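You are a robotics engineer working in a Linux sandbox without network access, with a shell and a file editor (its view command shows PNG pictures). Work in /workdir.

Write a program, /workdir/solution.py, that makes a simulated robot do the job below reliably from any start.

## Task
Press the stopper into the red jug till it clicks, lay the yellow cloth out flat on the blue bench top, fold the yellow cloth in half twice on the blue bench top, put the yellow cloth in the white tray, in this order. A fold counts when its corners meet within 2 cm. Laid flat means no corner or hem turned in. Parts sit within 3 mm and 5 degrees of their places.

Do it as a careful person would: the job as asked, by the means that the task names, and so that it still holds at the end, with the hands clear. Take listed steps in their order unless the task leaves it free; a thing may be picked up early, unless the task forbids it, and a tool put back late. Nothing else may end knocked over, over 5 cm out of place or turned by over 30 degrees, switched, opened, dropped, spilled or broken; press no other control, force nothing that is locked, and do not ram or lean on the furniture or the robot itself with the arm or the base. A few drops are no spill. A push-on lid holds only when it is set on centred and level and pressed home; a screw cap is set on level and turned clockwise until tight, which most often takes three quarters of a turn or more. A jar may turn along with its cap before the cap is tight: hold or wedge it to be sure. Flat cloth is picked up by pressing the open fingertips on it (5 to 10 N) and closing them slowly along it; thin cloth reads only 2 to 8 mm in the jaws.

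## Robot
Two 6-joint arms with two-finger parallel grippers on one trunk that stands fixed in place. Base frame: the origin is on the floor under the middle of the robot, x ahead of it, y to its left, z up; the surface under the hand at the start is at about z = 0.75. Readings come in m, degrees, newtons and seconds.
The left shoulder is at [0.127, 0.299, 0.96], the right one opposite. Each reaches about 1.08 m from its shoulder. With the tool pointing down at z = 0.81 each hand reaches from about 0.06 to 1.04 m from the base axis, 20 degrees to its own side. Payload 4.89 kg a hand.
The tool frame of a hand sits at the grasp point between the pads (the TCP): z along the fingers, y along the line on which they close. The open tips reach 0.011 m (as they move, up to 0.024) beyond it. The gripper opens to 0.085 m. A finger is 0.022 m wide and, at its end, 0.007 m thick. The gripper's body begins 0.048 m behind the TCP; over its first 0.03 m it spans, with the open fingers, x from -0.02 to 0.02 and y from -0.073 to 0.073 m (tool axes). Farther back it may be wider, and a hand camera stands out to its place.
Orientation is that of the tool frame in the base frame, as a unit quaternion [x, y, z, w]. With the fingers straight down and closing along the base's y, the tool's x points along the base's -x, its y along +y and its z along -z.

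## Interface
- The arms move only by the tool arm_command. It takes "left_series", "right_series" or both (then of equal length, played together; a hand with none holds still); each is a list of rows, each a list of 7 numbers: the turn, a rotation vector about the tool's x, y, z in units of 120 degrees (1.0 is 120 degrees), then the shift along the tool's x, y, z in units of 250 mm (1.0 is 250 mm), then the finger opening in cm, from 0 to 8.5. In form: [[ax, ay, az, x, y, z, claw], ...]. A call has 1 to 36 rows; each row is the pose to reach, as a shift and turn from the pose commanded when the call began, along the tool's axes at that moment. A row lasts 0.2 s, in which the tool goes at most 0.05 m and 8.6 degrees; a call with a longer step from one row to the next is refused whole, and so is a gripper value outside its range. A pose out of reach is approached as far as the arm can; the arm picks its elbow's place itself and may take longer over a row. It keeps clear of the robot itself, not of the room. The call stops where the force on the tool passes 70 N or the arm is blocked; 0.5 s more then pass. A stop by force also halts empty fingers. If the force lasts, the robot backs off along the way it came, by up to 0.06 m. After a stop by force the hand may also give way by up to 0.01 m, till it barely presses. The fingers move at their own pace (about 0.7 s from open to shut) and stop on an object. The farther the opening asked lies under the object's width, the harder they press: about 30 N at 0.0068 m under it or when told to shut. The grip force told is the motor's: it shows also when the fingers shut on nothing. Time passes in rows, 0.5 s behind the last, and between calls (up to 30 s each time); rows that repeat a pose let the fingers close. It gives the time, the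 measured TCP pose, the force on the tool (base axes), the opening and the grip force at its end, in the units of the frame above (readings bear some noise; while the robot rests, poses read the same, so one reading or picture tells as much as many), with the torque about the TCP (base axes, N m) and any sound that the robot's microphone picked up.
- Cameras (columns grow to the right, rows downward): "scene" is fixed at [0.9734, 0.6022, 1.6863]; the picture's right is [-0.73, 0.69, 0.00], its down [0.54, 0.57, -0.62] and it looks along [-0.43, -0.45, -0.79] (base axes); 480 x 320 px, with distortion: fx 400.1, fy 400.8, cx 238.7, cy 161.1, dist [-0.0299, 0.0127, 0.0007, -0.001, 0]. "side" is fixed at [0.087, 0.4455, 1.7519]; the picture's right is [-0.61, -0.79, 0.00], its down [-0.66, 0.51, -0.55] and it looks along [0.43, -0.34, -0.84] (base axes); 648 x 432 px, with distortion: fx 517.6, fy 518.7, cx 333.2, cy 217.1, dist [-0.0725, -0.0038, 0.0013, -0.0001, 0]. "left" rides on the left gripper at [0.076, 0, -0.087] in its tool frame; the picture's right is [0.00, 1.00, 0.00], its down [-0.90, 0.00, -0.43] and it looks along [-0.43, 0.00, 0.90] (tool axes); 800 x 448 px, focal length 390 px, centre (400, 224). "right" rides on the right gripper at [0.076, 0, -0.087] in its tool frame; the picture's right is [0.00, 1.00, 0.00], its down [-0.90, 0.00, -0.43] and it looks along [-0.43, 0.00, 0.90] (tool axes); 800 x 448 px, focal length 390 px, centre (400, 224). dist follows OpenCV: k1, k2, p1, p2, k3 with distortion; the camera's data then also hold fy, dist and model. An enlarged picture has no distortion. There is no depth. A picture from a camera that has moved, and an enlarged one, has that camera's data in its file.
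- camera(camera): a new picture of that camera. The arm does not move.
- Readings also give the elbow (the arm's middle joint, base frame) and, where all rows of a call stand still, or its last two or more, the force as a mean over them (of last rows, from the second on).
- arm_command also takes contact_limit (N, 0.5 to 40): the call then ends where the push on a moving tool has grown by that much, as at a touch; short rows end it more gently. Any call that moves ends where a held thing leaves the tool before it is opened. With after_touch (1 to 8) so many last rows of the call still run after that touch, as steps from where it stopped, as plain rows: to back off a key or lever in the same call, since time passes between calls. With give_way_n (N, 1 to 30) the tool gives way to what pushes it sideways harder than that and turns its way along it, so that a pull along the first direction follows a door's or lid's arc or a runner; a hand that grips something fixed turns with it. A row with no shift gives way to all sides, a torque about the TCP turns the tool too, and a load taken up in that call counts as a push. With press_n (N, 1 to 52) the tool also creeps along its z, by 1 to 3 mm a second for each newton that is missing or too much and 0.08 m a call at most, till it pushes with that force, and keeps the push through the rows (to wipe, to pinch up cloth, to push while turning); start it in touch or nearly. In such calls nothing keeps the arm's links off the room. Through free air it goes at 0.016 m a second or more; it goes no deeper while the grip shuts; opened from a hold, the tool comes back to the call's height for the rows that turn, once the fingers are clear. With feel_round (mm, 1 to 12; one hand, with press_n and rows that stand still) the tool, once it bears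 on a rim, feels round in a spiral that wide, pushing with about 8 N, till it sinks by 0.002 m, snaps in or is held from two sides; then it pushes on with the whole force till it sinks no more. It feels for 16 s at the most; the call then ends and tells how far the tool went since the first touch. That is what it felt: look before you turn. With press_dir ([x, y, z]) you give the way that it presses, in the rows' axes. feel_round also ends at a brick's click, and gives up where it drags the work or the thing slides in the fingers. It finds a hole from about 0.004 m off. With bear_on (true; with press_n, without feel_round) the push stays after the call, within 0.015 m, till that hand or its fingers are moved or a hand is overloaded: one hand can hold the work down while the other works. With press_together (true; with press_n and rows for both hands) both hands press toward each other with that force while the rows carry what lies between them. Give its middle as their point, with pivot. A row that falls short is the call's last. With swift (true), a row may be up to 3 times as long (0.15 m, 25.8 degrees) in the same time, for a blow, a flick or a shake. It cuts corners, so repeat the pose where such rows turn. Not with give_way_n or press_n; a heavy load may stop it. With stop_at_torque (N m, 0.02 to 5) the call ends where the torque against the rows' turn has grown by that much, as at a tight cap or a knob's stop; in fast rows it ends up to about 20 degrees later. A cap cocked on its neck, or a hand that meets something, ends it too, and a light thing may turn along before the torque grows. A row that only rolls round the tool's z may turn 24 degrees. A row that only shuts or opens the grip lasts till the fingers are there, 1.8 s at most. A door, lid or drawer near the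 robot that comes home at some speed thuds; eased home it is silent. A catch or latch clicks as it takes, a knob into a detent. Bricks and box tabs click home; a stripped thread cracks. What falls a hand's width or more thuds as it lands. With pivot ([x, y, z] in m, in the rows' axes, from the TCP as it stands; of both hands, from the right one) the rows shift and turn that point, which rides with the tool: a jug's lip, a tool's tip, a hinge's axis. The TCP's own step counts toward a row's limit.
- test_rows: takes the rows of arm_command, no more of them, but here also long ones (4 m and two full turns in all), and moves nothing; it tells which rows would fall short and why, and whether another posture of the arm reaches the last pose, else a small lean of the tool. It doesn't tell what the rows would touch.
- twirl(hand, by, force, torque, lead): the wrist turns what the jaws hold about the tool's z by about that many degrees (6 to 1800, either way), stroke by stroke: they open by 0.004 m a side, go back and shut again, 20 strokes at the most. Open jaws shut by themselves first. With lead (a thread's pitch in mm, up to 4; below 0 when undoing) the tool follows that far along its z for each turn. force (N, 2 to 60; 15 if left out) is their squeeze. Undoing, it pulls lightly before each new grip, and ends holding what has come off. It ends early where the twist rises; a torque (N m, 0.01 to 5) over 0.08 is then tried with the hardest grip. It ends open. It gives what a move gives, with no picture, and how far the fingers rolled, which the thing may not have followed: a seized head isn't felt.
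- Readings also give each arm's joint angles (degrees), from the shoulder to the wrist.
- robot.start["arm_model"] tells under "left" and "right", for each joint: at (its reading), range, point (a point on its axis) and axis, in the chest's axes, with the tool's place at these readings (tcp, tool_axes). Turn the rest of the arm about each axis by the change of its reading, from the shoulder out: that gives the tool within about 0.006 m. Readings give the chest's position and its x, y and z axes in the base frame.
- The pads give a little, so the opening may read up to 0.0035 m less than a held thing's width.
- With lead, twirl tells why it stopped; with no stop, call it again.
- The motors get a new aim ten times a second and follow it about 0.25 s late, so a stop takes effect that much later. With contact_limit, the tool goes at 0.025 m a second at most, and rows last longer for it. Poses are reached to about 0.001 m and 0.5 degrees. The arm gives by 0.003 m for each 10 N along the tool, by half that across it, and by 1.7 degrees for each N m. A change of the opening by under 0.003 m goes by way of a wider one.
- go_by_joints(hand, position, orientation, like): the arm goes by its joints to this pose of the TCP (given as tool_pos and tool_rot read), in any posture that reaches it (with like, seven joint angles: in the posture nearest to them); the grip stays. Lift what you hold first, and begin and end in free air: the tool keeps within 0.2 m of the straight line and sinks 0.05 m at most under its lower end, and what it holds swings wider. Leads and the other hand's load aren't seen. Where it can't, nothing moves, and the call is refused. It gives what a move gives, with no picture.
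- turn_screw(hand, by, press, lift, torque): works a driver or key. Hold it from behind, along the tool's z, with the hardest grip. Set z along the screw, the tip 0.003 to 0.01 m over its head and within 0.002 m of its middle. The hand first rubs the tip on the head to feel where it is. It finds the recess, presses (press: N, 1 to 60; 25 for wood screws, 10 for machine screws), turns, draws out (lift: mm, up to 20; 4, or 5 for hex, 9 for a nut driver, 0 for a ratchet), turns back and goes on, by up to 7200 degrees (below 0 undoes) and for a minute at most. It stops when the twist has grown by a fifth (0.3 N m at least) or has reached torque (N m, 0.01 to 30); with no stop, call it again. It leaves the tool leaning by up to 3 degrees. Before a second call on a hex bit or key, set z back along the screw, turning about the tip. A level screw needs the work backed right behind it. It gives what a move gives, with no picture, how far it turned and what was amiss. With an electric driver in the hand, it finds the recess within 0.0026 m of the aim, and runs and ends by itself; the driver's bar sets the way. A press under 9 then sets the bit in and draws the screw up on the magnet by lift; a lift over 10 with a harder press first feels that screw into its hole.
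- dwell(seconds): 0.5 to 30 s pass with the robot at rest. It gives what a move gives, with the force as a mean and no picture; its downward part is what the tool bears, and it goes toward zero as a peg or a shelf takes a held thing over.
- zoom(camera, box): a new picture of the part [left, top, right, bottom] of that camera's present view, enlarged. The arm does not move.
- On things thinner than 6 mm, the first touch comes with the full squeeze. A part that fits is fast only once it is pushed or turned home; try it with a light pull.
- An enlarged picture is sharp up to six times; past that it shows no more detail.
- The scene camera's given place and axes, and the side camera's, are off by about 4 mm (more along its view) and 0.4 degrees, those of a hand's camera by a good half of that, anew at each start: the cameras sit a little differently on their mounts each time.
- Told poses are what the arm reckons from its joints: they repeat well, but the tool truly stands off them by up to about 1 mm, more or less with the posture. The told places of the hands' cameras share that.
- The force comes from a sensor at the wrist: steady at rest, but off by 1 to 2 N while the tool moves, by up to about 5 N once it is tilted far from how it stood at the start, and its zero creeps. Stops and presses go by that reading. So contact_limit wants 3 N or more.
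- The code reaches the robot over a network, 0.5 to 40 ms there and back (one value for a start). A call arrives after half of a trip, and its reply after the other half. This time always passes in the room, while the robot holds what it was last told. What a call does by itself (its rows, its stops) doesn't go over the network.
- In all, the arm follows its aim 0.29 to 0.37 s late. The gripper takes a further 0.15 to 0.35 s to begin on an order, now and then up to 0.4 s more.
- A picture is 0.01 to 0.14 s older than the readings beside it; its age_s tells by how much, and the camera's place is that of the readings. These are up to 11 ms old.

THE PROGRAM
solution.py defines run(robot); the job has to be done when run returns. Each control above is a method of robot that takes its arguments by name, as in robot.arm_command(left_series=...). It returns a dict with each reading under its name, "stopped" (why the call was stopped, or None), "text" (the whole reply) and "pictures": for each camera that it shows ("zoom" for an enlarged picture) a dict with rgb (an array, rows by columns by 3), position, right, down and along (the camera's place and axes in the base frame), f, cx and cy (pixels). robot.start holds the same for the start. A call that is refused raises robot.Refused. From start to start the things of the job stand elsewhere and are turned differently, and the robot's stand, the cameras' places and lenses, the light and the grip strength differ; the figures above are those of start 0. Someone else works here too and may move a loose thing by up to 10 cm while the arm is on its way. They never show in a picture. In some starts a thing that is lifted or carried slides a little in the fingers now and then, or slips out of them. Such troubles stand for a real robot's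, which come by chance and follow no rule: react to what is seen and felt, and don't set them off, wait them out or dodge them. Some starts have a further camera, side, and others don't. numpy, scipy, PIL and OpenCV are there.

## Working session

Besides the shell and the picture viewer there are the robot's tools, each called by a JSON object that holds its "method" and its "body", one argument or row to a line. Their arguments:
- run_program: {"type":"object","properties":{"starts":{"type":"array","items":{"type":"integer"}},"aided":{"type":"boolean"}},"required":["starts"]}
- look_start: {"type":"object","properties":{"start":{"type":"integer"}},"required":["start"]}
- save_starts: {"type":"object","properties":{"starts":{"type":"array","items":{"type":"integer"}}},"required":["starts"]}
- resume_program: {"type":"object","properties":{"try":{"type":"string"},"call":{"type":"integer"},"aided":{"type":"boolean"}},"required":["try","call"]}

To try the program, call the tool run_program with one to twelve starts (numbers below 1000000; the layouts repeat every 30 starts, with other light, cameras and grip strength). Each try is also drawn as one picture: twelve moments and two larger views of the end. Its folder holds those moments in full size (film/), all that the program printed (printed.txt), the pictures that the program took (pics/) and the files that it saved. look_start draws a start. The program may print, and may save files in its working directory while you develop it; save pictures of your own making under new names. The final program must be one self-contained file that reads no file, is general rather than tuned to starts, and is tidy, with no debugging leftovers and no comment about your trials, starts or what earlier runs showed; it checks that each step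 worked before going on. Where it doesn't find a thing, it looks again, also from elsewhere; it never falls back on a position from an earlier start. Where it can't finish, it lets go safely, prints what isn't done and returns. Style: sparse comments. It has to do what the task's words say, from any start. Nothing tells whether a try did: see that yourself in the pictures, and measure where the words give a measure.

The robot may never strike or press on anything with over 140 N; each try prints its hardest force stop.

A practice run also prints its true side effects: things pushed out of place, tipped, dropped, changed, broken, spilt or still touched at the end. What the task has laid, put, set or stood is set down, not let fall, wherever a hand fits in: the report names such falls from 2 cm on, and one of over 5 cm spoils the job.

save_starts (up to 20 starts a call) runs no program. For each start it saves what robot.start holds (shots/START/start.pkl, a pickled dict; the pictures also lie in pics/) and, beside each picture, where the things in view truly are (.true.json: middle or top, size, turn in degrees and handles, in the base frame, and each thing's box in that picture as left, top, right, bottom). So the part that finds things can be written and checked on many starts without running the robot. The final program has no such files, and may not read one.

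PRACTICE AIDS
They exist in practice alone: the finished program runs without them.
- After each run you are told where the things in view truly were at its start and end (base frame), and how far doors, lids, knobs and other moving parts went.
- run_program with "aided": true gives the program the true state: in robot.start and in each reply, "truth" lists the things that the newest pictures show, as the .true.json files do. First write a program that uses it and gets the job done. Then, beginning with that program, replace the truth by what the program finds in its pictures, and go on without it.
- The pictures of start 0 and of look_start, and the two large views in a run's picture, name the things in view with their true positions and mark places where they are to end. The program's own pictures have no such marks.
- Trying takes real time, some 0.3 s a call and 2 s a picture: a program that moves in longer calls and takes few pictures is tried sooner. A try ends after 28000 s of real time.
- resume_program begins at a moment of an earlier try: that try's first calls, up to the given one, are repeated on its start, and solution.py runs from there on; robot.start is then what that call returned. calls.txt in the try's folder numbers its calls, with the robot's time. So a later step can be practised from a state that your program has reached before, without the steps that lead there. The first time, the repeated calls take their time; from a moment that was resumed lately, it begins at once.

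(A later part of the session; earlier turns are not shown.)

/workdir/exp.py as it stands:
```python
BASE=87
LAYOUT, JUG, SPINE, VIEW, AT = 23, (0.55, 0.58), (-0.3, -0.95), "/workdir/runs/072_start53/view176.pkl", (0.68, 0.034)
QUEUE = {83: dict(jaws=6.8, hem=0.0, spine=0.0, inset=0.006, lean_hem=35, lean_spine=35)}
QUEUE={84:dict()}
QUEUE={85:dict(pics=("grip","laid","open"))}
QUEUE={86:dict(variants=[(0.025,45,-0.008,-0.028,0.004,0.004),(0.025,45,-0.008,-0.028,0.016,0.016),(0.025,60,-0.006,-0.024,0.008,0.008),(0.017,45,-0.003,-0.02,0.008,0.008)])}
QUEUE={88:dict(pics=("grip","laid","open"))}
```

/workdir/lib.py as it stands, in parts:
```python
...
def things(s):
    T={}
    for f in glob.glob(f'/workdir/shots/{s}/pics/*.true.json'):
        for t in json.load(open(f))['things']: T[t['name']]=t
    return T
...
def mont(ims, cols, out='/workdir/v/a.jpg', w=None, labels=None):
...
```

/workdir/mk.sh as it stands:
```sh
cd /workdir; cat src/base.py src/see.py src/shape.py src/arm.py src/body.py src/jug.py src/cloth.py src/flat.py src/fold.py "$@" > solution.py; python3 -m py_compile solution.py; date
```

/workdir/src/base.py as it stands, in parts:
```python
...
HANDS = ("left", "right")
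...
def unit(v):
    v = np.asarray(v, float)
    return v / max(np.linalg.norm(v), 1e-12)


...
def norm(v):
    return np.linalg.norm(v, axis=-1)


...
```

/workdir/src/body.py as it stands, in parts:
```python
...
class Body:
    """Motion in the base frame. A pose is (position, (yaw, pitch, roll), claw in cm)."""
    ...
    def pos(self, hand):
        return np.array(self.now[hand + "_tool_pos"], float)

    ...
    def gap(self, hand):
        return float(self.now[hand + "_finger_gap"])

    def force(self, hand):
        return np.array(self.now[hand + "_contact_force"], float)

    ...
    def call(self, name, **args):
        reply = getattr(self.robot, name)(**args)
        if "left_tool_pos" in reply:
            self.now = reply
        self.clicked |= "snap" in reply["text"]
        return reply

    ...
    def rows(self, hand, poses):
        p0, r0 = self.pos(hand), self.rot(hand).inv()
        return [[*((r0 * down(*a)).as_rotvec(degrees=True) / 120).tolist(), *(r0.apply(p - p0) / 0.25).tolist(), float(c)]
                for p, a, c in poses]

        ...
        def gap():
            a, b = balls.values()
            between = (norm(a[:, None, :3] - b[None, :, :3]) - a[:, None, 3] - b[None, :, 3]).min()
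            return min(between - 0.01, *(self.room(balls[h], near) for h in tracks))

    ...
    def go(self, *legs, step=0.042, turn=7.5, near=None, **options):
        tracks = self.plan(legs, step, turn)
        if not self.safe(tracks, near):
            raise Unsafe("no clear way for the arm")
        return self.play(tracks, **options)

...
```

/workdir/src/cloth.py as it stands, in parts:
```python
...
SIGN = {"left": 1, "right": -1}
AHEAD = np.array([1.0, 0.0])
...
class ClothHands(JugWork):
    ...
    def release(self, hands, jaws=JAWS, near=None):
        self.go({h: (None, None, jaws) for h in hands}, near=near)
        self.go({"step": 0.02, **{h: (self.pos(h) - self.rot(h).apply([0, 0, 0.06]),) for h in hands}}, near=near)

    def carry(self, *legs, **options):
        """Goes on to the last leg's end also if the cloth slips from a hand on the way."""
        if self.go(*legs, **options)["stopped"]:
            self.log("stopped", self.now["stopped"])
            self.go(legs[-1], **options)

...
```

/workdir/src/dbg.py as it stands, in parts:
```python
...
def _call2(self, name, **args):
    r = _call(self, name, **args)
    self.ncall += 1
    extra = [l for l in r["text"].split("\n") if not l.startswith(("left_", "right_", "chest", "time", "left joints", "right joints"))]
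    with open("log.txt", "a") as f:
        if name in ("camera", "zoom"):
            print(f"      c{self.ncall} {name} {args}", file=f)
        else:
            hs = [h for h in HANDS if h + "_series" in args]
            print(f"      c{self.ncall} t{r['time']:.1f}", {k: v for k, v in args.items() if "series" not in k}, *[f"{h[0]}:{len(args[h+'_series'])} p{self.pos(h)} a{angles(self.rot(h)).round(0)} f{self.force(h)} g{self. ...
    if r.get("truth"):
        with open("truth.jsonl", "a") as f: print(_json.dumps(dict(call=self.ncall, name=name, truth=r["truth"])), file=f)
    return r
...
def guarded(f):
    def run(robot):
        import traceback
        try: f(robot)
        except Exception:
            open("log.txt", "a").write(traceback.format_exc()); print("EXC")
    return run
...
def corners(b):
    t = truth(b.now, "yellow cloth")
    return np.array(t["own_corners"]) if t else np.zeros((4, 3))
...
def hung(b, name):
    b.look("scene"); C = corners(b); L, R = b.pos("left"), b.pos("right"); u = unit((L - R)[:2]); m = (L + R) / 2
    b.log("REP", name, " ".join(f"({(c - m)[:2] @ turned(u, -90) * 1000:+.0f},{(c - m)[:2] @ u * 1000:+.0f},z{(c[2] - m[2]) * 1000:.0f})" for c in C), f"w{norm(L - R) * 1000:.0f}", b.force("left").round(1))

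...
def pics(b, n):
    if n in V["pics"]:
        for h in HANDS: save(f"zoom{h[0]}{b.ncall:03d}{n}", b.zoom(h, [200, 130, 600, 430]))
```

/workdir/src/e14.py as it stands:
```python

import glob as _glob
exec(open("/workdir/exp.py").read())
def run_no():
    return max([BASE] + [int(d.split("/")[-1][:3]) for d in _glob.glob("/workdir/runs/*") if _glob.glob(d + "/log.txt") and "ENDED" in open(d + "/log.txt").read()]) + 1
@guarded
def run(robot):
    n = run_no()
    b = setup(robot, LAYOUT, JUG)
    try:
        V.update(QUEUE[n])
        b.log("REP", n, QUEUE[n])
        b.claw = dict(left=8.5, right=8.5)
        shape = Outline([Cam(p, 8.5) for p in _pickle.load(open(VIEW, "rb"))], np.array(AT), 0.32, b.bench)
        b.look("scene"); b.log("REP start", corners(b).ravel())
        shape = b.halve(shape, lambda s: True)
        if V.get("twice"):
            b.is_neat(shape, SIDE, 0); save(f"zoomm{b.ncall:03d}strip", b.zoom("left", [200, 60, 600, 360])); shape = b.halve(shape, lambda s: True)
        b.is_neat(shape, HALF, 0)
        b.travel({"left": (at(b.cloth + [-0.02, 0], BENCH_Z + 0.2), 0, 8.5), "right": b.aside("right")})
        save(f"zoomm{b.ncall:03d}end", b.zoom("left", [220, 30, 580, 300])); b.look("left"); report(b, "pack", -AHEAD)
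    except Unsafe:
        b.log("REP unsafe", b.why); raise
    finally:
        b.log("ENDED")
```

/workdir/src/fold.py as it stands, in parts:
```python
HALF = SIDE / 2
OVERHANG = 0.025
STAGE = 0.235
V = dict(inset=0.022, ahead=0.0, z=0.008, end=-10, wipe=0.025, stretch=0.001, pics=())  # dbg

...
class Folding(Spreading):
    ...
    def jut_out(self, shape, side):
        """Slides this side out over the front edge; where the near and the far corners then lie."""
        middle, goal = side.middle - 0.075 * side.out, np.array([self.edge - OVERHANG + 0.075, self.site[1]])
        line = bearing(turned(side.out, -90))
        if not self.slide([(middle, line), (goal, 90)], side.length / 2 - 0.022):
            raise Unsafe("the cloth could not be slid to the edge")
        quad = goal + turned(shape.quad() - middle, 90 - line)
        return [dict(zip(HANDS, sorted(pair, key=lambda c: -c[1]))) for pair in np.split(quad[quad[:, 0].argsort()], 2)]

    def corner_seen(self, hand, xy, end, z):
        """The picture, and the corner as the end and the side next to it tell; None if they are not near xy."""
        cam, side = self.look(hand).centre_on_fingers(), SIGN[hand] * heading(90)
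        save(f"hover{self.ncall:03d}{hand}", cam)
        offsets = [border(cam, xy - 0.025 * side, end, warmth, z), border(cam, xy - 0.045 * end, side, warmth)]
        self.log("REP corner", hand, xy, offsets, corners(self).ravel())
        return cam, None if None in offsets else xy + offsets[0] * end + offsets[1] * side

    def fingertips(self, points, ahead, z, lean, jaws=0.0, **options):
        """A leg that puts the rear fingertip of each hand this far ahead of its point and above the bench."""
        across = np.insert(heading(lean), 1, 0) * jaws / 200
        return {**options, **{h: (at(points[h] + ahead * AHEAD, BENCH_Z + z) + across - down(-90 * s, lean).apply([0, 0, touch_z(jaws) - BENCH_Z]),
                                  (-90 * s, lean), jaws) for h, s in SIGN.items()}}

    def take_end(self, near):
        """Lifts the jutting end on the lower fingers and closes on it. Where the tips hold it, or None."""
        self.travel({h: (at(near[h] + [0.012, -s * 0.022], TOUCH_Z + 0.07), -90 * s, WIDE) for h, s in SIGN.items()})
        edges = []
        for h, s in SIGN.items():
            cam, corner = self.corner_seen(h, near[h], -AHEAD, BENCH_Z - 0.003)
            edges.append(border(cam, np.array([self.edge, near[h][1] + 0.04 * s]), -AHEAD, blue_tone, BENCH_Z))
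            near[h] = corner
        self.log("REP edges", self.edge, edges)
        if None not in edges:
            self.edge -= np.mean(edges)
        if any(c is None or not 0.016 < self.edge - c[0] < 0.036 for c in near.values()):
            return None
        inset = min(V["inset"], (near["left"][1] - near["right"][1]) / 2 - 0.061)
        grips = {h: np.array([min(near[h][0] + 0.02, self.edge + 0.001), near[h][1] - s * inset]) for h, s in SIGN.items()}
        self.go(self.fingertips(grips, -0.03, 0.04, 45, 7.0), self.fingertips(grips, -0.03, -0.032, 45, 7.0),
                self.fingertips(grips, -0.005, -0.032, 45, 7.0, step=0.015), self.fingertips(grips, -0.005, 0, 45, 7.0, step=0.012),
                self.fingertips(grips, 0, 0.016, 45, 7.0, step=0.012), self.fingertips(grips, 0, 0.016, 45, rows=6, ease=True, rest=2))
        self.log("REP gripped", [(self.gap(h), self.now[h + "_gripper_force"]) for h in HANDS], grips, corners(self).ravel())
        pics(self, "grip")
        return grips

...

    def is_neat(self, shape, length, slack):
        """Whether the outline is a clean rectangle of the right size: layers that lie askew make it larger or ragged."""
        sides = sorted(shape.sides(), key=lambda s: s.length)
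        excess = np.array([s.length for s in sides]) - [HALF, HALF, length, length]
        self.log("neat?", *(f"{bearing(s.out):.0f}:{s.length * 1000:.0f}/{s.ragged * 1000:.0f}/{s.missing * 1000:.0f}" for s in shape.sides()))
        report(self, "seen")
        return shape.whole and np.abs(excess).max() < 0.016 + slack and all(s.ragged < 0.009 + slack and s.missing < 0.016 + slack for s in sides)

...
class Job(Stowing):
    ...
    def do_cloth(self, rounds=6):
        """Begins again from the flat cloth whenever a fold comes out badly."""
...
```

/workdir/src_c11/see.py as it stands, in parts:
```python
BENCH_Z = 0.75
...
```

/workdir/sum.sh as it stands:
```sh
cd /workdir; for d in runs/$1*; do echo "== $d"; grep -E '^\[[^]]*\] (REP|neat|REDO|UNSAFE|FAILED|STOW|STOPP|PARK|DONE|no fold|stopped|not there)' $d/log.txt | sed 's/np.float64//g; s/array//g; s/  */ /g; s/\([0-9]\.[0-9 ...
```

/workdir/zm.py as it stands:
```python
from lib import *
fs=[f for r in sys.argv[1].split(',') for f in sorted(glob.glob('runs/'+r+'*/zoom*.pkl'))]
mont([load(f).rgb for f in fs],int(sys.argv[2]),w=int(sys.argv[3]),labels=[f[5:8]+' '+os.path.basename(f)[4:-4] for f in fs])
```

```bash
cd /workdir && python3 -c "
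from lib import *
T=things(0); print(T.keys())
for s in range(30):
    T=things(s); c=T['blue bench top']['top']; print(s, round(c[0]-.345,2), round(c[1],3), end=' | ')
"
```

```text
dict_keys(['small red jug', 'small black stopper', 'yellow cloth', 'blue bench top', 'tray', 'white tray'])
0 0.38 0.03 | 1 0.33 0.03 | 2 0.33 -0.07 | 3 0.48 -0.07 | 4 0.48 -0.07 | 5 0.48 -0.07 | 6 0.53 -0.07 | 7 0.38 -0.02 | 8 0.53 0.03 | 9 0.33 -0.02 | 10 0.33 -0.12 | 11 0.38 -0.02 | 12 0.43 0.03 | 13 0.43 -0.02 | 14 0.43 -0.07 | 15 0.33 -0.07 | 16 0.38 -0.02 | 17 0.48 -0.07 | 18 0.48 0.03 | 19 0.33 -0.07 | 20 0.48 0.03 | 21 0.43 -0.02 | 22 0.38 -0.02 | 23 0.48 -0.02 | 24 0.53 -0.12 | 25 0.33 -0.02 | 26 0.33 0.03 | 27 0.33 0.03 | 28 0.48 0.03 | 29 0.38 0.03 | 
```

```bash
cd /workdir && cp -r src src_c12 && python3 - <<'E'
s=open('src/fold.py').read()
s=s.replace('V = dict(inset=0.022, ahead=0.0, z=0.008, end=-10, wipe=0.025, stretch=0.001, pics=())  # dbg','V = dict(inset=0.022, ahead=0.0, z=0.013, end=-10, open=6.0, pics=())  # dbg')
s=s.replace('''        middle, goal = side.middle - 0.075 * side.out, np.array([self.edge - OVERHANG + 0.075, self.site[1]])
''','''        middle, goal = side.middle - 0.075 * side.out, np.array([self.edge - OVERHANG + 0.075, max(self.tray_side + 0.187, 0)])
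''')
a=s.index('        self.go(self.fingertips(grips, -0.03, 0.04, 45, 7.0)'); b=s.index('    def is_neat(')
s=s[:a]+'''        for lean, jaws in ((45, 7.0), (40, 7.7), (36, 8.4)):
            under = self.fingertips(grips, -0.03, -0.032, lean, jaws)
            text = self.call("test_rows", **{h + "_series": self.rows(h, [under[h]]) for h in HANDS})["text"]
            self.log("REP lean", lean, text[:100].replace("\\n", " "))
            if "would fall short: row" not in text:
                break
        self.go(self.fingertips(grips, -0.03, 0.04, lean, jaws), under, self.fingertips(grips, -0.005, -0.032, lean, jaws, step=0.015),
                self.fingertips(grips, -0.005, 0, lean, jaws, step=0.012), self.fingertips(grips, 0, 0.016, lean, jaws, step=0.012),
                self.fingertips(grips, 0, 0.016, lean, rows=6, ease=True, rest=2))
        self.log("REP gripped", [(self.gap(h), self.now[h + "_gripper_force"]) for h in HANDS], grips, corners(self).ravel())
        pics(self, "grip")
        if all(0.0005 < self.gap(h) < 0.006 for h in HANDS):
            return grips
        self.go(self.fingertips(grips, 0, 0.016, lean, 4.0, rows=4), self.fingertips(grips, -0.04, 0.016, lean, 4.0, step=0.015),
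                self.fingertips(grips, -0.04, 0.08, 0, 4.0))
        return None

    def fold(self, shape, side):
        """Lays this side onto the opposite one; False if it could not be taken or slipped away."""
        near, far = self.jut_out(shape, side)
        self.cloth = np.mean([*near.values(), *far.values()], 0)
        grips = self.take_end(near)
        if grips is None:
            return False

        def arc(part, z, lean, **options):
            left, right = (far[h] + (grips[h] - near[h]) * [-1, 1] + [V["ahead"], 0] for h in HANDS)
            left, right = (grips[h] + (p - grips[h]) * part for h, p in zip(HANDS, (left, right)))
            half = unit(left - right) * norm(grips["left"] - grips["right"]) / 2
            return self.fingertips({h: (left + right) / 2 + s * half for h, s in SIGN.items()}, 0, z, lean, **options)

        if self.go(arc(0.12, 0.05, 30), arc(0.35, 0.105, 15), arc(0.52, 0.125, 0, rest=1), step=0.025)["stopped"]:
            self.log("REP slipped", self.now["stopped"])
            self.carry(arc(0, 0.02, 15), step=0.025)
            self.release(HANDS)
            return False
        hung(self, "top %s" % [self.gap(h) for h in HANDS])
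        pics(self, "top")
        for h in HANDS:
            found = self.corner_seen(h, far[h], AHEAD, BENCH_Z + 0.002)[1]
            far[h] = far[h] if found is None else found
        self.carry(arc(0.76, 0.088, V["end"]), arc(0.94, 0.035, V["end"]), arc(1, V["z"], V["end"], step=0.012, rest=1), step=0.022)
        pics(self, "laid")
        self.log("REP laid", corners(self).ravel(), self.force("left"), self.force("right"))
        self.go({h: (None, None, V["open"]) for h in HANDS})
        pics(self, "open")
        self.log("REP opened", corners(self).ravel())
        self.go({h: (self.pos(h) + [0.01, 0, 0.06],) for h in HANDS}, step=0.015)
        self.cloth = np.mean(list(far.values()), 0) - HALF / 2 * AHEAD
        return True

'''+s[b:]
open('src/fold.py','w').write(s)
E
echo 'QUEUE={89:dict(pics=("laid","open"))}' >> exp.py; sed -i 's/^BASE=.*/BASE=88/' exp.py; sh mk.sh src/dbg.py src/e14.py
```

```text
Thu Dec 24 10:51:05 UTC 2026
```

{"method": "resume_program", "body": {
  "try": "072_start53",
  "call": 176,
  "aided": true
}}

```text
start 53: the program ran to its end; ended at 402 s after 17 calls; force stops 0; side effects: none; picture: runs/089_start53/film.png
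truly, at the start (base frame, m): small red jug middle [0.616, 0.257, 0.842], turned 102.0 degrees; small black stopper middle [0.545, 0.423, 0.77], turned -47.0 degrees; yellow cloth middle [0.773, 0.261, 0.77], its own corners [[0.675, 0.286, 0.754], [0.728, 0.163, 0.751], [0.763, 0.218, 0.782], [0.804, 0.327, 0.751]], 29% lying open; blue bench top top [0.825, -0.02, 0.75], turned -90.0 degrees; tray top [0.695, -0.34, 0.754], turned -90.0 degrees; white tray middle [0.695, -0.34, 0.766], turned -90.0 degrees
truly, at the end (base frame, m): small red jug middle [0.547, 0.504, 0.842], turned 102.0 degrees; small black stopper middle [0.545, 0.515, 0.931], turned -48.0 degrees; yellow cloth middle [0.62, 0.006, 0.751], its own corners [[0.455, 0.083, 0.741], [0.456, 0.083, 0.74], [0.785, 0.081, 0.751], [0.785, 0.083, 0.76]], 51% lying open; blue bench top top [0.825, -0.02, 0.75], turned -90.0 degrees; tray top [0.695, -0.34, 0.754], turned -90.0 degrees; white tray middle [0.695, -0.34, 0.766], turned -90.0 degrees
EXC
```

```bash
cd /workdir && sh sum.sh 089 && python3 zm.py 089 3 500
```

```text
== runs/089_start53
[375.1 c0] REP 89 {'pics': ('laid', 'open')}
[375.1 c1] REP start [0.547 0.169 0.755 0.547 0.167 0.754 0.855 0.056 0.751 0.856 0.057 0.759]
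[402.2 c15] REP corner left [0.455 0.0839] [(-0.0019), (-0.0029)] [0.455 0.083 0.741 0.456 0.083 0.74 0.785 0.081 0.751 0.785 0.083 0.76 ]
[402.2 c16] REP corner right [ 0.455 -0.0839] [(0.0015), (-0.0054)] [0.455 0.083 0.741 0.456 0.083 0.74 0.785 0.081 0.751 0.785 0.083 0.76 ]
[402.2 c16] REP edges 0.48 [(0.0030), (0.0040)]
           ~~~~~~~~~^^^^^^^^^^^^^^^^^^^^^^^^^^^^^^^^^^^^^^^^^^^^^^^^^^^^^^^^^^^^^^^^^^^^^^^^^
  File "solution.py", line 1695, in _call2
    print(f"      c{self.ncall} t{r['time']:.1f}", {k: v for k, v in args.items() if "series" not in k}, *[f"{h[0]}:{len(args[h+'_series'])} p{self.pos(h)} a{angles(self.rot(h)).round(0)} f{self.force(h)} g{self.gap(h)} {r[h+'_gripper_force']}" for h in hs], [e[:170] for e in extra] or "", file=f)
                                  ~^^^^^^^^
KeyError: 'time'Traceback (most recent call last):
  File "/workdir/zm.py", line 3, in <module>
    mont([load(f).rgb for f in fs],int(sys.argv[2]),w=int(sys.argv[3]),labels=[f[5:8]+' '+os.path.basename(f)[4:-4] for f in fs])
    ~~~~^^^^^^^^^^^^^^^^^^^^^^^^^^^^^^^^^^^^^^^^^^^^^^^^^^^^^^^^^^^^^^^^^^^^^^^^^^^^^^^^^^^^^^^^^^^^^^^^^^^^^^^^^^^^^^^^^^^^^^^^^
  File "/workdir/lib.py", line 23, in mont
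    H=max(i.shape[0] for i in ims); W=max(i.shape[1] for i in ims)
ValueError: max() iterable argument is empty
```

```bash
cd /workdir && sed -i 's/if name in ("camera", "zoom"):/if name == "test_rows": pass\n        elif name in ("camera", "zoom"):/' src/dbg.py && echo 'QUEUE={90:dict(pics=("laid","open"))}' >> exp.py; sh mk.sh src/dbg.py src/e14.py
```

```text
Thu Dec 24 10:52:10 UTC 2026
```

{"method": "resume_program", "body": {
  "try": "072_start53",
  "call": 176,
  "aided": true
}}

```text
start 53: the program ran to its end; ended at 424 s after 34 calls; force stops 0; side effects: none; picture: runs/090_start53/film.png
truly, at the start (base frame, m): small red jug middle [0.616, 0.257, 0.842], turned 102.0 degrees; small black stopper middle [0.545, 0.423, 0.77], turned -47.0 degrees; yellow cloth middle [0.773, 0.261, 0.77], its own corners [[0.675, 0.286, 0.754], [0.728, 0.163, 0.751], [0.763, 0.218, 0.782], [0.804, 0.327, 0.751]], 29% lying open; blue bench top top [0.825, -0.02, 0.75], turned -90.0 degrees; tray top [0.695, -0.34, 0.754], turned -90.0 degrees; white tray middle [0.695, -0.34, 0.766], turned -90.0 degrees
truly, at the end (base frame, m): small red jug middle [0.547, 0.504, 0.842], turned 102.0 degrees; small black stopper middle [0.545, 0.515, 0.931], turned -48.0 degrees; yellow cloth middle [0.713, 0.01, 0.753], its own corners [[0.799, 0.082, 0.752], [0.795, 0.082, 0.754], [0.795, 0.079, 0.751], [0.798, 0.082, 0.751]], 26% lying open; blue bench top top [0.825, -0.02, 0.75], turned -90.0 degrees; tray top [0.695, -0.34, 0.754], turned -90.0 degrees; white tray middle [0.695, -0.34, 0.766], turned -90.0 degrees
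```

```bash
cd /workdir && sh sum.sh 090 && python3 zm.py 090 3 500
```

```text
== runs/090_start53
[375.1 c0] REP 90 {'pics': ('laid', 'open')}
[375.1 c1] REP start [0.547 0.169 0.755 0.547 0.167 0.754 0.855 0.056 0.751 0.856 0.057 0.759]
[402.2 c15] REP corner left [0.455 0.0838] [(-0.0019), (-0.0029)] [0.455 0.084 0.74 0.456 0.083 0.739 0.785 0.082 0.751 0.784 0.084 0.76 ]
[402.2 c16] REP corner right [ 0.455 -0.0838] [(0.0020), (-0.0064)] [0.455 0.084 0.74 0.456 0.083 0.739 0.785 0.082 0.751 0.784 0.084 0.76 ]
[402.2 c16] REP edges 0.48 [(0.0030), (0.0045)]
[402.2 c17] REP lean 45 every row is in reach
[407.9 c18] REP gripped [(0.0019, 27.8), (0.0019, 28.2)] {'left': ([0.477 , 0.0628]), 'right': ([ 0.473 , -0.0592])} [0.46 0.078 0.784 0.462 0.078 0.781 0.785 0.082 0.751 0.784 0.084 0.76 ]
[410.8 c20] REP top [0.0019, 0.0019] (+1,+76,z-1) (+0,+77,z-2) (+159,+72,z-149) (+159,+72,z-140) w122 [-1.1 0.2 -0.1]
[410.8 c21] REP corner left [0.7851 0.0857] [(0.0020), (-0.0044)] [0.627 0.078 0.899 0.626 0.079 0.898 0.785 0.082 0.751 0.785 0.082 0.76 ]
[410.8 c22] REP corner right [ 0.7988 -0.0811] [(-0.0074), (-0.0079)] [0.627 0.078 0.899 0.626 0.079 0.898 0.785 0.082 0.751 0.785 0.082 0.76 ]
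[414.1 c25] REP laid [0.772 0.08 0.786 0.771 0.081 0.785 0.795 0.079 0.751 0.794 0.081 0.764] [-0.6 1.6 0.5] [0. 0.3 0.4]
[415.6 c28] REP opened [0.799 0.082 0.752 0.795 0.082 0.754 0.795 0.079 0.751 0.798 0.082 0.751]
[421.6 c31] neat? -93:170/1/4 -5:169/2/1 86:173/1/6 176:171/2/4
[421.6 c31] REP seen spread 5 (+2,-1,z2) (-2,-1,z4) (-2,+2,z1) (+1,-1,z1)
[424.3 c34] REP pack spread 5 (+2,-1,z2) (-2,-1,z4) (-2,+2,z1) (+1,-1,z1)
```

```bash
cd /workdir && sed -i 's/ahead=0.0, z=0.013/ahead=-0.004, z=0.013/' src/fold.py && cat > src/e2.py <<'E'

Body.why = None
Job.do_cloth.__defaults__ = (2,)
run = guarded(run)
E
sh mk.sh src/dbg.py src/e2.py
```

```text
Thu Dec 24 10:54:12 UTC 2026
```

{"method": "run_program", "body": {
  "starts": [61,98,72,67],
  "aided": true
}}

```text
start 61: the program ran to its end; ended at 20 s after 21 calls; force stops 0; side effects: none; picture: runs/091_start61/film.png
truly, at the start (base frame, m): small red jug middle [0.47, 0.28, 0.842], turned -116.0 degrees; small black stopper middle [0.397, 0.396, 0.77], turned -97.0 degrees; yellow cloth middle [0.699, 0.327, 0.771], its own corners [[0.634, 0.38, 0.762], [0.683, 0.253, 0.751], [0.653, 0.251, 0.784], [0.736, 0.457, 0.751]], 25% lying open; blue bench top top [0.675, 0.03, 0.75], turned -90.0 degrees; tray top [0.545, -0.29, 0.754], turned -90.0 degrees; white tray middle [0.545, -0.29, 0.766], turned -90.0 degrees
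truly, at the end (base frame, m): small red jug middle [0.47, 0.28, 0.842], turned -116.0 degrees; small black stopper middle [0.397, 0.396, 0.77], turned -97.0 degrees; yellow cloth middle [0.699, 0.327, 0.771], its own corners [[0.634, 0.38, 0.762], [0.683, 0.253, 0.751], [0.653, 0.251, 0.784], [0.736, 0.457, 0.751]], 25% lying open; blue bench top top [0.675, 0.03, 0.75], turned -90.0 degrees; tray top [0.545, -0.29, 0.754], turned -90.0 degrees; white tray middle [0.545, -0.29, 0.766], turned -90.0 degrees
Stopped: the stopper was not found
Not done: the stopper is not pressed home; the cloth is not laid flat; the cloth is not folded twice; the cloth is not in the tray

start 98: the program ran to its end; ended at 1058 s after 568 calls; force stops 0; side effects: none; picture: runs/091_start98/film.png
truly, at the start (base frame, m): small red jug middle [0.782, 0.146, 0.842], turned -175.0 degrees; small black stopper middle [0.782, 0.469, 0.77], turned 87.0 degrees; yellow cloth middle [0.901, 0.272, 0.77], its own corners [[0.805, 0.299, 0.753], [0.844, 0.18, 0.769], [0.933, 0.147, 0.751], [0.923, 0.368, 0.751]], 31% lying open; blue bench top top [0.875, 0.03, 0.75], turned -90.0 degrees; tray top [0.745, -0.29, 0.754], turned -90.0 degrees
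truly, at the end (base frame, m): small red jug middle [0.784, 0.146, 0.842], turned -178.0 degrees; small black stopper middle [0.772, 0.146, 0.931], turned 85.0 degrees; yellow cloth middle [0.733, 0.089, 0.751], its own corners [[0.564, -0.069, 0.755], [0.575, 0.255, 0.751], [0.905, 0.249, 0.751], [0.888, -0.079, 0.751]], 98% lying open; blue bench top top [0.875, 0.03, 0.75], turned -90.0 degrees; tray top [0.745, -0.29, 0.754], turned -90.0 degrees; white tray middle [0.745, -0.29, 0.766], turned -90.0 degrees
Stopped: the folds kept coming out badly
Not done: the cloth is not folded twice; the cloth is not in the tray

start 72: the program ran to its end; ended at 35 s after 23 calls; force stops 0; side effects: none; picture: runs/091_start72/film.png
truly, at the start (base frame, m): small red jug middle [0.536, 0.266, 0.842], turned -52.0 degrees; small black stopper middle [0.489, 0.425, 0.77], turned -88.0 degrees; yellow cloth middle [0.785, 0.272, 0.769], its own corners [[0.696, 0.289, 0.77], [0.762, 0.18, 0.774], [0.798, 0.15, 0.751], [0.817, 0.38, 0.751]], 31% lying open; blue bench top top [0.775, 0.03, 0.75], turned -90.0 degrees; tray top [0.645, -0.29, 0.754], turned -90.0 degrees
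truly, at the end (base frame, m): small red jug middle [0.536, 0.266, 0.842], turned -52.0 degrees; small black stopper middle [0.489, 0.425, 0.77], turned -88.0 degrees; yellow cloth middle [0.785, 0.272, 0.769], its own corners [[0.696, 0.289, 0.77], [0.762, 0.18, 0.774], [0.798, 0.15, 0.751], [0.817, 0.38, 0.751]], 31% lying open; blue bench top top [0.775, 0.03, 0.75], turned -90.0 degrees; tray top [0.645, -0.29, 0.754], turned -90.0 degrees; white tray middle [0.645, -0.29, 0.766], turned -90.0 degrees
Stopped: the jug's mouth was not found
Not done: the stopper is not pressed home; the cloth is not laid flat; the cloth is not folded twice; the cloth is not in the tray

start 67: the program ran to its end; ended at 765 s after 419 calls; force stops 0; side effects: none; picture: runs/091_start67/film.png
truly, at the start (base frame, m): small red jug middle [0.455, 0.174, 0.842], turned -161.0 degrees; small black stopper middle [0.735, 0.472, 0.77], turned 144.0 degrees; yellow cloth middle [0.66, 0.234, 0.772], its own corners [[0.592, 0.286, 0.781], [0.602, 0.154, 0.771], [0.602, 0.213, 0.812], [0.71, 0.306, 0.753]], 26% lying open; blue bench top top [0.725, -0.02, 0.75], turned -90.0 degrees; tray top [0.595, -0.34, 0.754], turned -90.0 degrees; white tray middle [0.595, -0.34, 0.766], turned -90.0 degrees
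truly, at the end (base frame, m): small red jug middle [0.456, 0.173, 0.843], turned -163.0 degrees; small black stopper middle [0.445, 0.17, 0.931], turned 144.0 degrees; yellow cloth middle [0.585, 0.038, 0.751], its own corners [[0.751, 0.203, 0.751], [0.753, -0.123, 0.753], [0.423, -0.133, 0.751], [0.416, 0.196, 0.751]], 97% lying open; blue bench top top [0.725, -0.02, 0.75], turned -90.0 degrees; tray top [0.595, -0.34, 0.754], turned -90.0 degrees; white tray middle [0.595, -0.34, 0.766], turned -90.0 degrees
Stopped: the folds kept coming out badly
Not done: the cloth is not folded twice; the cloth is not in the tray
```

```bash
cd /workdir && sh sum.sh 091
```

```text
== runs/091_start61
[14.2 c18] FAILED the stopper was not found
[19.9 c21] DONE
== runs/091_start67
[44.0 c30] STOPPERED
[338.6 c171] REP flat [328. 329. 328. 335.] [1. 3. 1. 1.] 0.98
[351.6 c178] REP corner left [0.35 0.1644] [(-0.0064), (0.0050)] [ 0.688 0.175 0.751 0.692 -0.152 0.753 0.37 -0.16 0.735 0.356 0.165 0.74 ]
[351.6 c179] REP corner right [ 0.35 -0.1644] [(-0.0199), (-0.0029)] [ 0.688 0.175 0.751 0.692 -0.152 0.753 0.37 -0.16 0.735 0.356 0.165 0.74 ]
[351.6 c179] REP edges 0.375 [(-0.0029), (-0.0009)]
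[382.6 c195] REP corner left [0.352 0.1645] [(-0.0049), (0.0035)] [ 0.689 0.175 0.751 0.694 -0.152 0.753 0.366 -0.163 0.741 0.357 0.163 0.741]
[382.6 c196] REP corner right [ 0.352 -0.1645] [(-0.0134), (2.7755e-17)] [ 0.689 0.175 0.751 0.694 -0.152 0.753 0.366 -0.163 0.741 0.357 0.163 0.741]
[382.6 c196] REP edges 0.377 [(-0.0009), (0.0010)]
[412.4 c212] REP corner left [0.352 0.165] [(-0.0059), (0.0035)] [ 0.69 0.174 0.751 0.693 -0.153 0.753 0.366 -0.162 0.739 0.358 0.164 0.741]
[412.4 c213] REP corner right [ 0.352 -0.165] [(-0.0149), (-0.0014)] [ 0.69 0.174 0.751 0.693 -0.153 0.753 0.366 -0.162 0.739 0.358 0.164 0.741]
[412.4 c213] REP edges 0.377 [(-0.0009), (0.0010)]
[442.4 c229] REP corner left [0.352 0.1651] [(-0.0044), (0.0035)] [ 0.688 0.174 0.751 0.692 -0.152 0.753 0.369 -0.161 0.735 0.356 0.164 0.74 ]
[442.4 c230] REP corner right [ 0.352 -0.1651] [(-0.0169), (-0.0014)] [ 0.688 0.174 0.751 0.692 -0.152 0.753 0.369 -0.161 0.735 0.356 0.164 0.74 ]
[442.4 c230] REP edges 0.377 [(-0.0009), (0.0010)]
[472.6 c246] REP corner left [0.352 0.1648] [(-0.0044), (0.0035)] [ 0.688 0.176 0.751 0.694 -0.15 0.753 0.365 -0.163 0.741 0.356 0.163 0.74 ]
[472.6 c247] REP corner right [ 0.352 -0.1648] [(-0.0129), (-0.0004)] [ 0.688 0.176 0.751 0.694 -0.15 0.753 0.365 -0.163 0.741 0.356 0.163 0.74 ]
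[472.6 c247] REP edges 0.377 [(-0.0009), (0.0010)]
[502.8 c263] REP corner left [0.352 0.165] [(-0.0044), (0.0040)] [ 0.688 0.176 0.751 0.694 -0.151 0.753 0.365 -0.163 0.742 0.356 0.163 0.74 ]
[502.8 c264] REP corner right [ 0.352 -0.165] [(-0.0129), (-0.0004)] [ 0.688 0.176 0.751 0.694 -0.151 0.753 0.365 -0.163 0.742 0.356 0.163 0.74 ]
[502.8 c264] REP edges 0.377 [(-0.0009), (0.0010)]
[521.0 c273] REDO
[534.9 c280] REP flat [328. 331. 327. 335.] [1. 3. 1. 1.] 0.98
[547.5 c287] REP corner left [0.352 0.1645] [(-0.0044), (0.0050)] [ 0.689 0.178 0.751 0.695 -0.149 0.753 0.365 -0.161 0.742 0.356 0.165 0.741]
[547.5 c288] REP corner right [ 0.352 -0.1645] [(-0.0129), (-0.0019)] [ 0.689 0.178 0.751 0.695 -0.149 0.753 0.365 -0.161 0.742 0.356 0.165 0.741]
[547.5 c288] REP edges 0.377 [(-0.0009), (0.0010)]
[577.9 c304] REP corner left [0.352 0.1652] [(-0.0049), (0.0045)] [ 0.689 0.175 0.751 0.693 -0.152 0.753 0.368 -0.161 0.736 0.356 0.165 0.741]
[577.9 c305] REP corner right [ 0.352 -0.1652] [(-0.0164), (-0.0019)] [ 0.689 0.175 0.751 0.693 -0.152 0.753 0.368 -0.161 0.736 0.356 0.165 0.741]
[577.9 c305] REP edges 0.377 [(-0.0009), (0.0010)]
[608.4 c321] REP corner left [0.352 0.1651] [(-0.0059), (0.0050)] [ 0.69 0.176 0.751 0.694 -0.151 0.753 0.365 -0.161 0.741 0.357 0.165 0.741]
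[608.4 c322] REP corner right [ 0.352 -0.1651] [(-0.0129), (-0.0024)] [ 0.69 0.176 0.751 0.694 -0.151 0.753 0.365 -0.161 0.741 0.357 0.165 0.741]
[608.4 c322] REP edges 0.377 [(-0.0009), (0.0010)]
[638.5 c338] REP corner left [0.352 0.1654] [(-0.0039), (0.0050)] [ 0.688 0.177 0.751 0.693 -0.15 0.753 0.366 -0.161 0.738 0.356 0.166 0.74 ]
[638.5 c339] REP corner right [ 0.352 -0.1654] [(-0.0154), (-0.0024)] [ 0.688 0.177 0.751 0.693 -0.15 0.753 0.366 -0.161 0.738 0.356 0.166 0.74 ]
[638.5 c339] REP edges 0.377 [(-0.0009), (0.0010)]
[668.8 c355] REP corner left [0.352 0.1654] [(-0.0044), (0.0050)] [ 0.688 0.175 0.751 0.693 -0.151 0.753 0.366 -0.162 0.74 0.356 0.166 0.74 ]
[668.8 c356] REP corner right [ 0.352 -0.1654] [(-0.0144), (-0.0009)] [ 0.688 0.175 0.751 0.693 -0.151 0.753 0.366 -0.162 0.74 0.356 0.166 0.74 ]
[668.8 c356] REP edges 0.377 [(-0.0009), (0.0010)]
[699.2 c372] REP corner left [0.352 0.1652] [(-0.0044), (0.0050)] [ 0.688 0.177 0.751 0.696 -0.149 0.753 0.366 -0.163 0.744 0.356 0.165 0.74 ]
[699.2 c373] REP corner right [ 0.352 -0.1652] [(-0.0124), (-0.0009)] [ 0.688 0.177 0.751 0.696 -0.149 0.753 0.366 -0.163 0.744 0.356 0.165 0.74 ]
[699.2 c373] REP edges 0.377 [(-0.0009), (0.0010)]
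[717.5 c382] REDO
[717.5 c382] FAILED the folds kept coming out badly
[729.3 c390] REP jug slid 0.0566 0.0547
[764.8 c419] DONE
== runs/091_start72
[29.1 c20] FAILED the jug's mouth was not found
[34.9 c23] DONE
== runs/091_start98
[43.9 c33] STOPPERED
[52.4 c41] REP jug slid 0.0569 0.0547
[67.7 c54] REP jug slid 0.0569 0.0516
[92.8 c78] REP jug slid 0.0569 0.0516
[647.2 c326] REP flat [320. 332. 329. 323.] [5. 1. 1. 1.] 0.97
[659.7 c333] REP corner left [0.5 0.1815] [(-0.0044), (0.0005)] [ 0.507 -0.143 0.741 0.519 0.174 0.738 0.837 0.184 0.751 0.834 -0.144 0.752]
[659.7 c334] REP corner right [ 0.5 -0.1455] [(-0.0134), (-0.0004)] [ 0.507 -0.143 0.741 0.519 0.174 0.738 0.837 0.184 0.751 0.834 -0.144 0.752]
[659.7 c334] REP edges 0.5249 [(2.7755e-17), (-0.0024)]
[690.2 c350] REP corner left [0.5012 0.1825] [(-0.0054), (0.0010)] [ 0.507 -0.144 0.742 0.519 0.177 0.738 0.839 0.182 0.751 0.834 -0.144 0.752]
[690.2 c351] REP corner right [ 0.5012 -0.1465] [(-0.0119), (2.7755e-17)] [ 0.507 -0.144 0.742 0.519 0.177 0.738 0.839 0.182 0.751 0.834 -0.144 0.752]
[690.2 c351] REP edges 0.5262 [(0.0010), (-0.0014)]
[720.8 c367] REP corner left [0.5015 0.1831] [(-0.0054), (0.0010)] [ 0.508 -0.145 0.742 0.519 0.177 0.738 0.839 0.182 0.751 0.835 -0.144 0.752]
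[720.8 c368] REP corner right [ 0.5015 -0.1471] [(-0.0119), (-0.0004)] [ 0.508 -0.145 0.742 0.519 0.177 0.738 0.839 0.182 0.751 0.835 -0.144 0.752]
[720.8 c368] REP edges 0.5264 [(0.0015), (-0.0014)]
[751.2 c384] REP corner left [0.5015 0.1832] [(-0.0059), (2.7755e-17)] [ 0.508 -0.144 0.742 0.519 0.176 0.738 0.839 0.183 0.751 0.835 -0.144 0.752]
[751.2 c385] REP corner right [ 0.5015 -0.1472] [(-0.0124), (-0.0014)] [ 0.508 -0.144 0.742 0.519 0.176 0.738 0.839 0.183 0.751 0.835 -0.144 0.752]
[751.2 c385] REP edges 0.5264 [(0.0015), (-0.0014)]
[783.5 c401] REP corner left [0.5015 0.1826] [(-0.0049), (0.0020)] [ 0.505 -0.143 0.742 0.519 0.178 0.738 0.839 0.183 0.751 0.833 -0.144 0.752]
[783.5 c402] REP corner right [ 0.5015 -0.1466] [(-0.0104), (-0.0009)] [ 0.505 -0.143 0.742 0.519 0.178 0.738 0.839 0.183 0.751 0.833 -0.144 0.752]
[783.5 c402] REP edges 0.5264 [(0.0015), (-0.0009)]
[814.1 c418] REP corner left [0.5012 0.1827] [(-0.0044), (0.0005)] [ 0.507 -0.146 0.742 0.518 0.177 0.738 0.838 0.183 0.751 0.835 -0.144 0.752]
[814.1 c419] REP corner right [ 0.5012 -0.1467] [(-0.0114), (0.0010)] [ 0.507 -0.146 0.742 0.518 0.177 0.738 0.838 0.183 0.751 0.835 -0.144 0.752]
[814.1 c419] REP edges 0.5262 [(0.0010), (-0.0014)]
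[832.1 c428] REDO
[833.4 c430] REP flat [324. 330. 329. 323.] [5. 1. 1. 1.] 0.98
[845.8 c437] REP corner left [0.5015 0.183 ] [(-0.0049), (0.0010)] [ 0.509 -0.145 0.742 0.518 0.177 0.738 0.839 0.185 0.751 0.836 -0.142 0.752]
[845.8 c438] REP corner right [ 0.5015 -0.147 ] [(-0.0134), (-0.0004)] [ 0.509 -0.145 0.742 0.518 0.177 0.738 0.839 0.185 0.751 0.836 -0.142 0.752]
[845.8 c438] REP edges 0.5264 [(0.0015), (-0.0014)]
[876.0 c454] REP corner left [0.5015 0.1829] [(-0.0029), (0.0015)] [ 0.508 -0.145 0.742 0.517 0.177 0.738 0.838 0.186 0.751 0.836 -0.141 0.752]
[876.0 c455] REP corner right [ 0.5015 -0.1469] [(-0.0124), (-0.0009)] [ 0.508 -0.145 0.742 0.517 0.177 0.738 0.838 0.186 0.751 0.836 -0.141 0.752]
[876.0 c455] REP edges 0.5264 [(0.0015), (-0.0009)]
[906.1 c471] REP corner left [0.5012 0.183 ] [(-0.0049), (2.7755e-17)] [ 0.508 -0.145 0.742 0.518 0.176 0.738 0.838 0.184 0.751 0.836 -0.142 0.752]
[906.1 c472] REP corner right [ 0.5012 -0.147 ] [(-0.0124), (-0.0004)] [ 0.508 -0.145 0.742 0.518 0.176 0.738 0.838 0.184 0.751 0.836 -0.142 0.752]
[906.1 c472] REP edges 0.5262 [(0.0015), (-0.0014)]
[936.4 c488] REP corner left [0.5012 0.1835] [(-0.0044), (0.0005)] [ 0.507 -0.145 0.742 0.518 0.177 0.738 0.839 0.184 0.751 0.835 -0.144 0.752]
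[936.4 c489] REP corner right [ 0.5012 -0.1475] [(-0.0119), (-0.0009)] [ 0.507 -0.145 0.742 0.518 0.177 0.738 0.839 0.184 0.751 0.835 -0.144 0.752]
[936.4 c489] REP edges 0.5262 [(0.0015), (-0.0014)]
[966.6 c505] REP corner left [0.5012 0.1835] [(-0.0054), (-0.0004)] [ 0.506 -0.145 0.742 0.518 0.176 0.738 0.838 0.183 0.751 0.834 -0.143 0.752]
[966.6 c506] REP corner right [ 0.5012 -0.1475] [(-0.0114), (-0.0004)] [ 0.506 -0.145 0.742 0.518 0.176 0.738 0.838 0.183 0.751 0.834 -0.143 0.752]
[966.6 c506] REP edges 0.5262 [(0.0010), (-0.0014)]
[997.0 c522] REP corner left [0.5015 0.1829] [(-0.0039), (0.0015)] [ 0.506 -0.144 0.742 0.518 0.178 0.738 0.839 0.184 0.751 0.834 -0.143 0.752]
[997.0 c523] REP corner right [ 0.5015 -0.1469] [(-0.0109), (-0.0014)] [ 0.506 -0.144 0.742 0.518 0.178 0.738 0.839 0.184 0.751 0.834 -0.143 0.752]
[997.0 c523] REP edges 0.5264 [(0.0015), (-0.0009)]
[1015.2 c532] REDO
[1015.2 c532] FAILED the folds kept coming out badly
[1058.3 c568] DONE
```

```bash
cd /workdir && cat runs/091_start61/log.txt | cut -c1-200 | head -30; cat runs/091_start72/log.txt | cut -c1-200 | head -40; ls runs/091_start61/pics runs/091_start72/pics; python3 -c "
from lib import *
fs=sorted(glob.glob('runs/091_start61/pics/*.png'))[:6]+sorted(glob.glob('runs/091_start72/pics/*.png'))[4:10]
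mont([cv2.imread(f)[:,:,::-1] for f in fs],3,w=640,labels=[f[9:] for f in fs])"
```

```text
      c1 t2.4 {} l:8 p[0.6407 0.27   1.1992] a[  0. -22.   0.] f[-0.5 -1.3 -0.9] g0.0853 0.0 r:8 p[ 0.6398 -0.1401  1.2003] a[ -0. -22.   0.] f[-0.3  0.2  0.2] g0.0853 0.1 
      c2 camera {'camera': 'left'}
      c3 camera {'camera': 'right'}
      c4 t4.2 {} l:3 p[0.6397 0.2704 1.2002] a[ -0. -22.  -0.] f[-0.9 -1.4 -0.7] g0.0853 0.0 r:3 p[ 0.6399 -0.1401  1.2002] a[ -0. -22.   0.] f[-0.6 -0.2  0.1] g0.0853 0.0 
      c5 camera {'camera': 'left'}
      c6 camera {'camera': 'right'}
      c7 t6.7 {} l:7 p[0.5202 0.4001 1.2003] a[ -0. -22.   0.] f[-0.3 -1.  -0.4] g0.0853 0.1 r:7 p[ 0.5199 -0.1405  1.1998] a[  0. -22.  -0.] f[-0.3 -0.1  0.1] g0.0853 0.1 
      c8 camera {'camera': 'left'}
      c9 camera {'camera': 'right'}
      c10 t9.1 {} l:7 p[0.6999 0.374  1.2002] a[ -0. -22.   0.] f[-1.  -1.7 -0.6] g0.0853 0.0 r:7 p[ 0.6598 -0.1799  1.2004] a[ -0. -22.  -0.] f[-0.2 -0.4  0.1] g0.0853 0.2 
      c11 camera {'camera': 'left'}
      c12 camera {'camera': 'right'}
      c13 t11.9 {} l:9 p[0.5203 0.1496 1.1993] a[ -0. -22.   0.] f[-0.3 -1.2 -0.7] g0.0853 0.1 r:9 p[ 0.5196 -0.2005  1.1997] a[  0. -22.   0.] f[-0.1 -0.3  0.3] g0.0853 0.0 
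      c14 camera {'camera': 'left'}
      c15 camera {'camera': 'right'}
      c16 t14.2 {} l:6 p[0.6699 0.2036 1.1997] a[  0. -22.   0.] f[-0.6 -1.3 -0.9] g0.0853 0.1 r:6 p[ 0.6694 -0.2195  1.1999] a[ -0. -22.  -0.] f[-0.1  0.   0.3] g0.0853 0.0 
      c17 camera {'camera': 'left'}
      c18 camera {'camera': 'right'}
[14.2 16s c18] FAILED the stopper was not found
      c19 t15.6 {} l:2 p[0.6698 0.2034 1.1999] a[  0. -22.   0.] f[-0.7 -1.6 -0.3] g0.0853 0.0 r:2 p[ 0.6693 -0.2195  1.2   ] a[ -0. -22.  -0.] f[-0.3 -0.2  0.2] g0.0853 0.0 
      c20 t16.7 {} l:2 p[0.6698 0.2035 1.1999] a[  0. -22.   0.] f[-0.6 -1.6 -0.4] g0.0853 0.1 r:2 p[ 0.6693 -0.2195  1.2   ] a[ -0. -22.  -0.] f[-0.5 -0.4  0. ] g0.0853 0.1 
      c21 t19.9 {} l:12 p[0.4607 0.4998 1.0592] a[0. 0. 0.] f[ 0.3 -0.6  0.1] g0.0853 0.1 r:12 p[ 0.4601 -0.425   1.06  ] a[ 0. -0.  0.] f[0.1 0.5 0.3] g0.0853 0.0 
[19.9 18s c21] DONE
      c1 t2.5 {} l:9 p[0.6395 0.2703 1.2   ] a[ -0. -22.  -0.] f[-0.9 -0.7 -0.3] g0.0851 0.1 r:9 p[ 0.6398 -0.1401  1.2   ] a[  0. -22.   0.] f[-0.7  0.1  0.6] g0.0851 0.2 
      c2 camera {'camera': 'left'}
      c3 camera {'camera': 'right'}
      c4 t6.5 {} l:15 p[0.5481 0.2427 1.0303] a[-90.  -0.   0.] f[ 0.1 -0.1  0.6] g0.0851 0.1 r:15 p[ 0.4599 -0.4248  1.0604] a[-0. -0. -0.] f[0.1 0.5 0. ] g0.0851 0.1 
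      c5 camera {'camera': 'left'}
[6.5 5s c5] neck None [0.4675 0.2788] 0.19242647290229797
      c6 t10.3 {} l:15 p[0.6396 0.2697 1.1996] a[ -0. -22.  -0.] f[-0.6  0.  -0.4] g0.0851 0.1 r:15 p[ 0.6399 -0.1404  1.2008] a[  0. -22.   0.] f[-0.8  0.3  0.4] g0.0851 0.2 
      c7 camera {'camera': 'left'}
      c8 camera {'camera': 'right'}
      c9 t14.0 {} l:15 p[0.5488 0.2423 1.0307] a[-90.   0.  -0.] f[0.4 0.2 0.1] g0.0851 0.1 r:15 p[ 0.4589 -0.4244  1.0611] a[ 0. -0. -0.] f[ 0.   0.1 -0.1] g0.0851 0.0 
      c10 camera {'camera': 'left'}
[14.0 11s c10] neck None [0.4677 0.2793] 0.19101616740226746
      c11 t17.8 {} l:15 p[0.641  0.2706 1.1993] a[ -0. -22.   0.] f[-0.6 -0.3 -0.2] g0.0851 0.1 r:15 p[ 0.6404 -0.1408  1.2017] a[ -0. -22.   0.] f[-1.  -0.1  0.7] g0.0851 0.1 
      c12 camera {'camera': 'left'}
      c13 camera {'camera': 'right'}
      c14 t21.6 {} l:15 p[0.5484 0.2415 1.0299] a[-90.   0.  -0.] f[0.1 0.2 0.4] g0.0851 0.1 r:15 p[ 0.4595 -0.4257  1.0595] a[-0.  0.  0.] f[0.2 0.  0. ] g0.0851 0.0 
      c15 camera {'camera': 'left'}
[21.6 17s c15] neck None [0.5504 0.2738] 0.1898011565208435
      c16 t25.3 {} l:15 p[0.64   0.2698 1.2001] a[  0. -22.   0.] f[-0.7 -0.4 -0.6] g0.0851 0.0 r:15 p[ 0.6401 -0.139   1.1997] a[  0. -22.   0.] f[-0.6  0.2  0.3] g0.0851 0.1 
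      c17 camera {'camera': 'left'}
      c18 camera {'camera': 'right'}
      c19 t29.1 {} l:15 p[0.5485 0.2424 1.0306] a[-90.  -0.   0.] f[-0.2  0.1 -0.2] g0.0851 0.0 r:15 p[ 0.4596 -0.4253  1.0602] a[ 0.  0. -0.] f[0.1 0.1 0.2] g0.0851 0.1 
      c20 camera {'camera': 'left'}
[29.1 23s c20] neck None [0.5502 0.2741] 0.1878703236579895
[29.1 23s c20] FAILED the jug's mouth was not found
      c21 t30.2 {} l:2 p[0.5486 0.2425 1.0305] a[-90.  -0.   0.] f[ 0.4 -0.1 -0.2] g0.0851 0.0 r:2 p[ 0.4597 -0.4252  1.0602] a[ 0.  0. -0.] f[0.  0.1 0.4] g0.0851 0.1 
      c22 t31.2 {} l:2 p[0.5486 0.2425 1.0305] a[-90.  -0.   0.] f[ 0.3 -0.1 -0.2] g0.0851 0.0 r:2 p[ 0.4597 -0.4252  1.0602] a[ 0.  0. -0.] f[ 0.   0.1 -0.2] g0.0851 0.0 
      c23 t34.9 {} l:15 p[0.4589 0.4991 1.0596] a[0. 0. 0.] f[-0.3 -0.4  0. ] g0.0851 0.1 r:15 p[ 0.4609 -0.4254  1.0602] a[-0.  0.  0.] f[ 0.   0.4 -0.1] g0.0851 0.2 
[34.9 26s c23] DONE
runs/091_start61/pics:
000_left.json
000_left.png
000_right.json
000_right.png
000_scene.json
000_scene.png
000_side.json
000_side.png
002_left.json
002_left.png
003_right.json
003_right.png
005_left.json
005_left.png
006_right.json
006_right.png
009_left.json
009_left.png
010_right.json
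010_right.png
012_left.json
012_left.png
013_right.json
013_right.png
016_left.json
016_left.png
017_right.json
017_right.png
019_left.json
019_left.png
020_right.json
020_right.png

runs/091_start72/pics:
000_left.json
000_left.png
000_right.json
000_right.png
000_scene.json
000_scene.png
000_side.json
000_side.png
002_left.json
002_left.png
003_right.json
003_right.png
006_left.json
006_left.png
008_left.json
008_left.png
009_right.json
009_right.png
012_left.json
012_left.png
014_left.json
014_left.png
015_right.json
015_right.png
018_left.json
018_left.png
020_left.json
020_left.png
021_right.json
021_right.png
024_left.json
024_left.png
```

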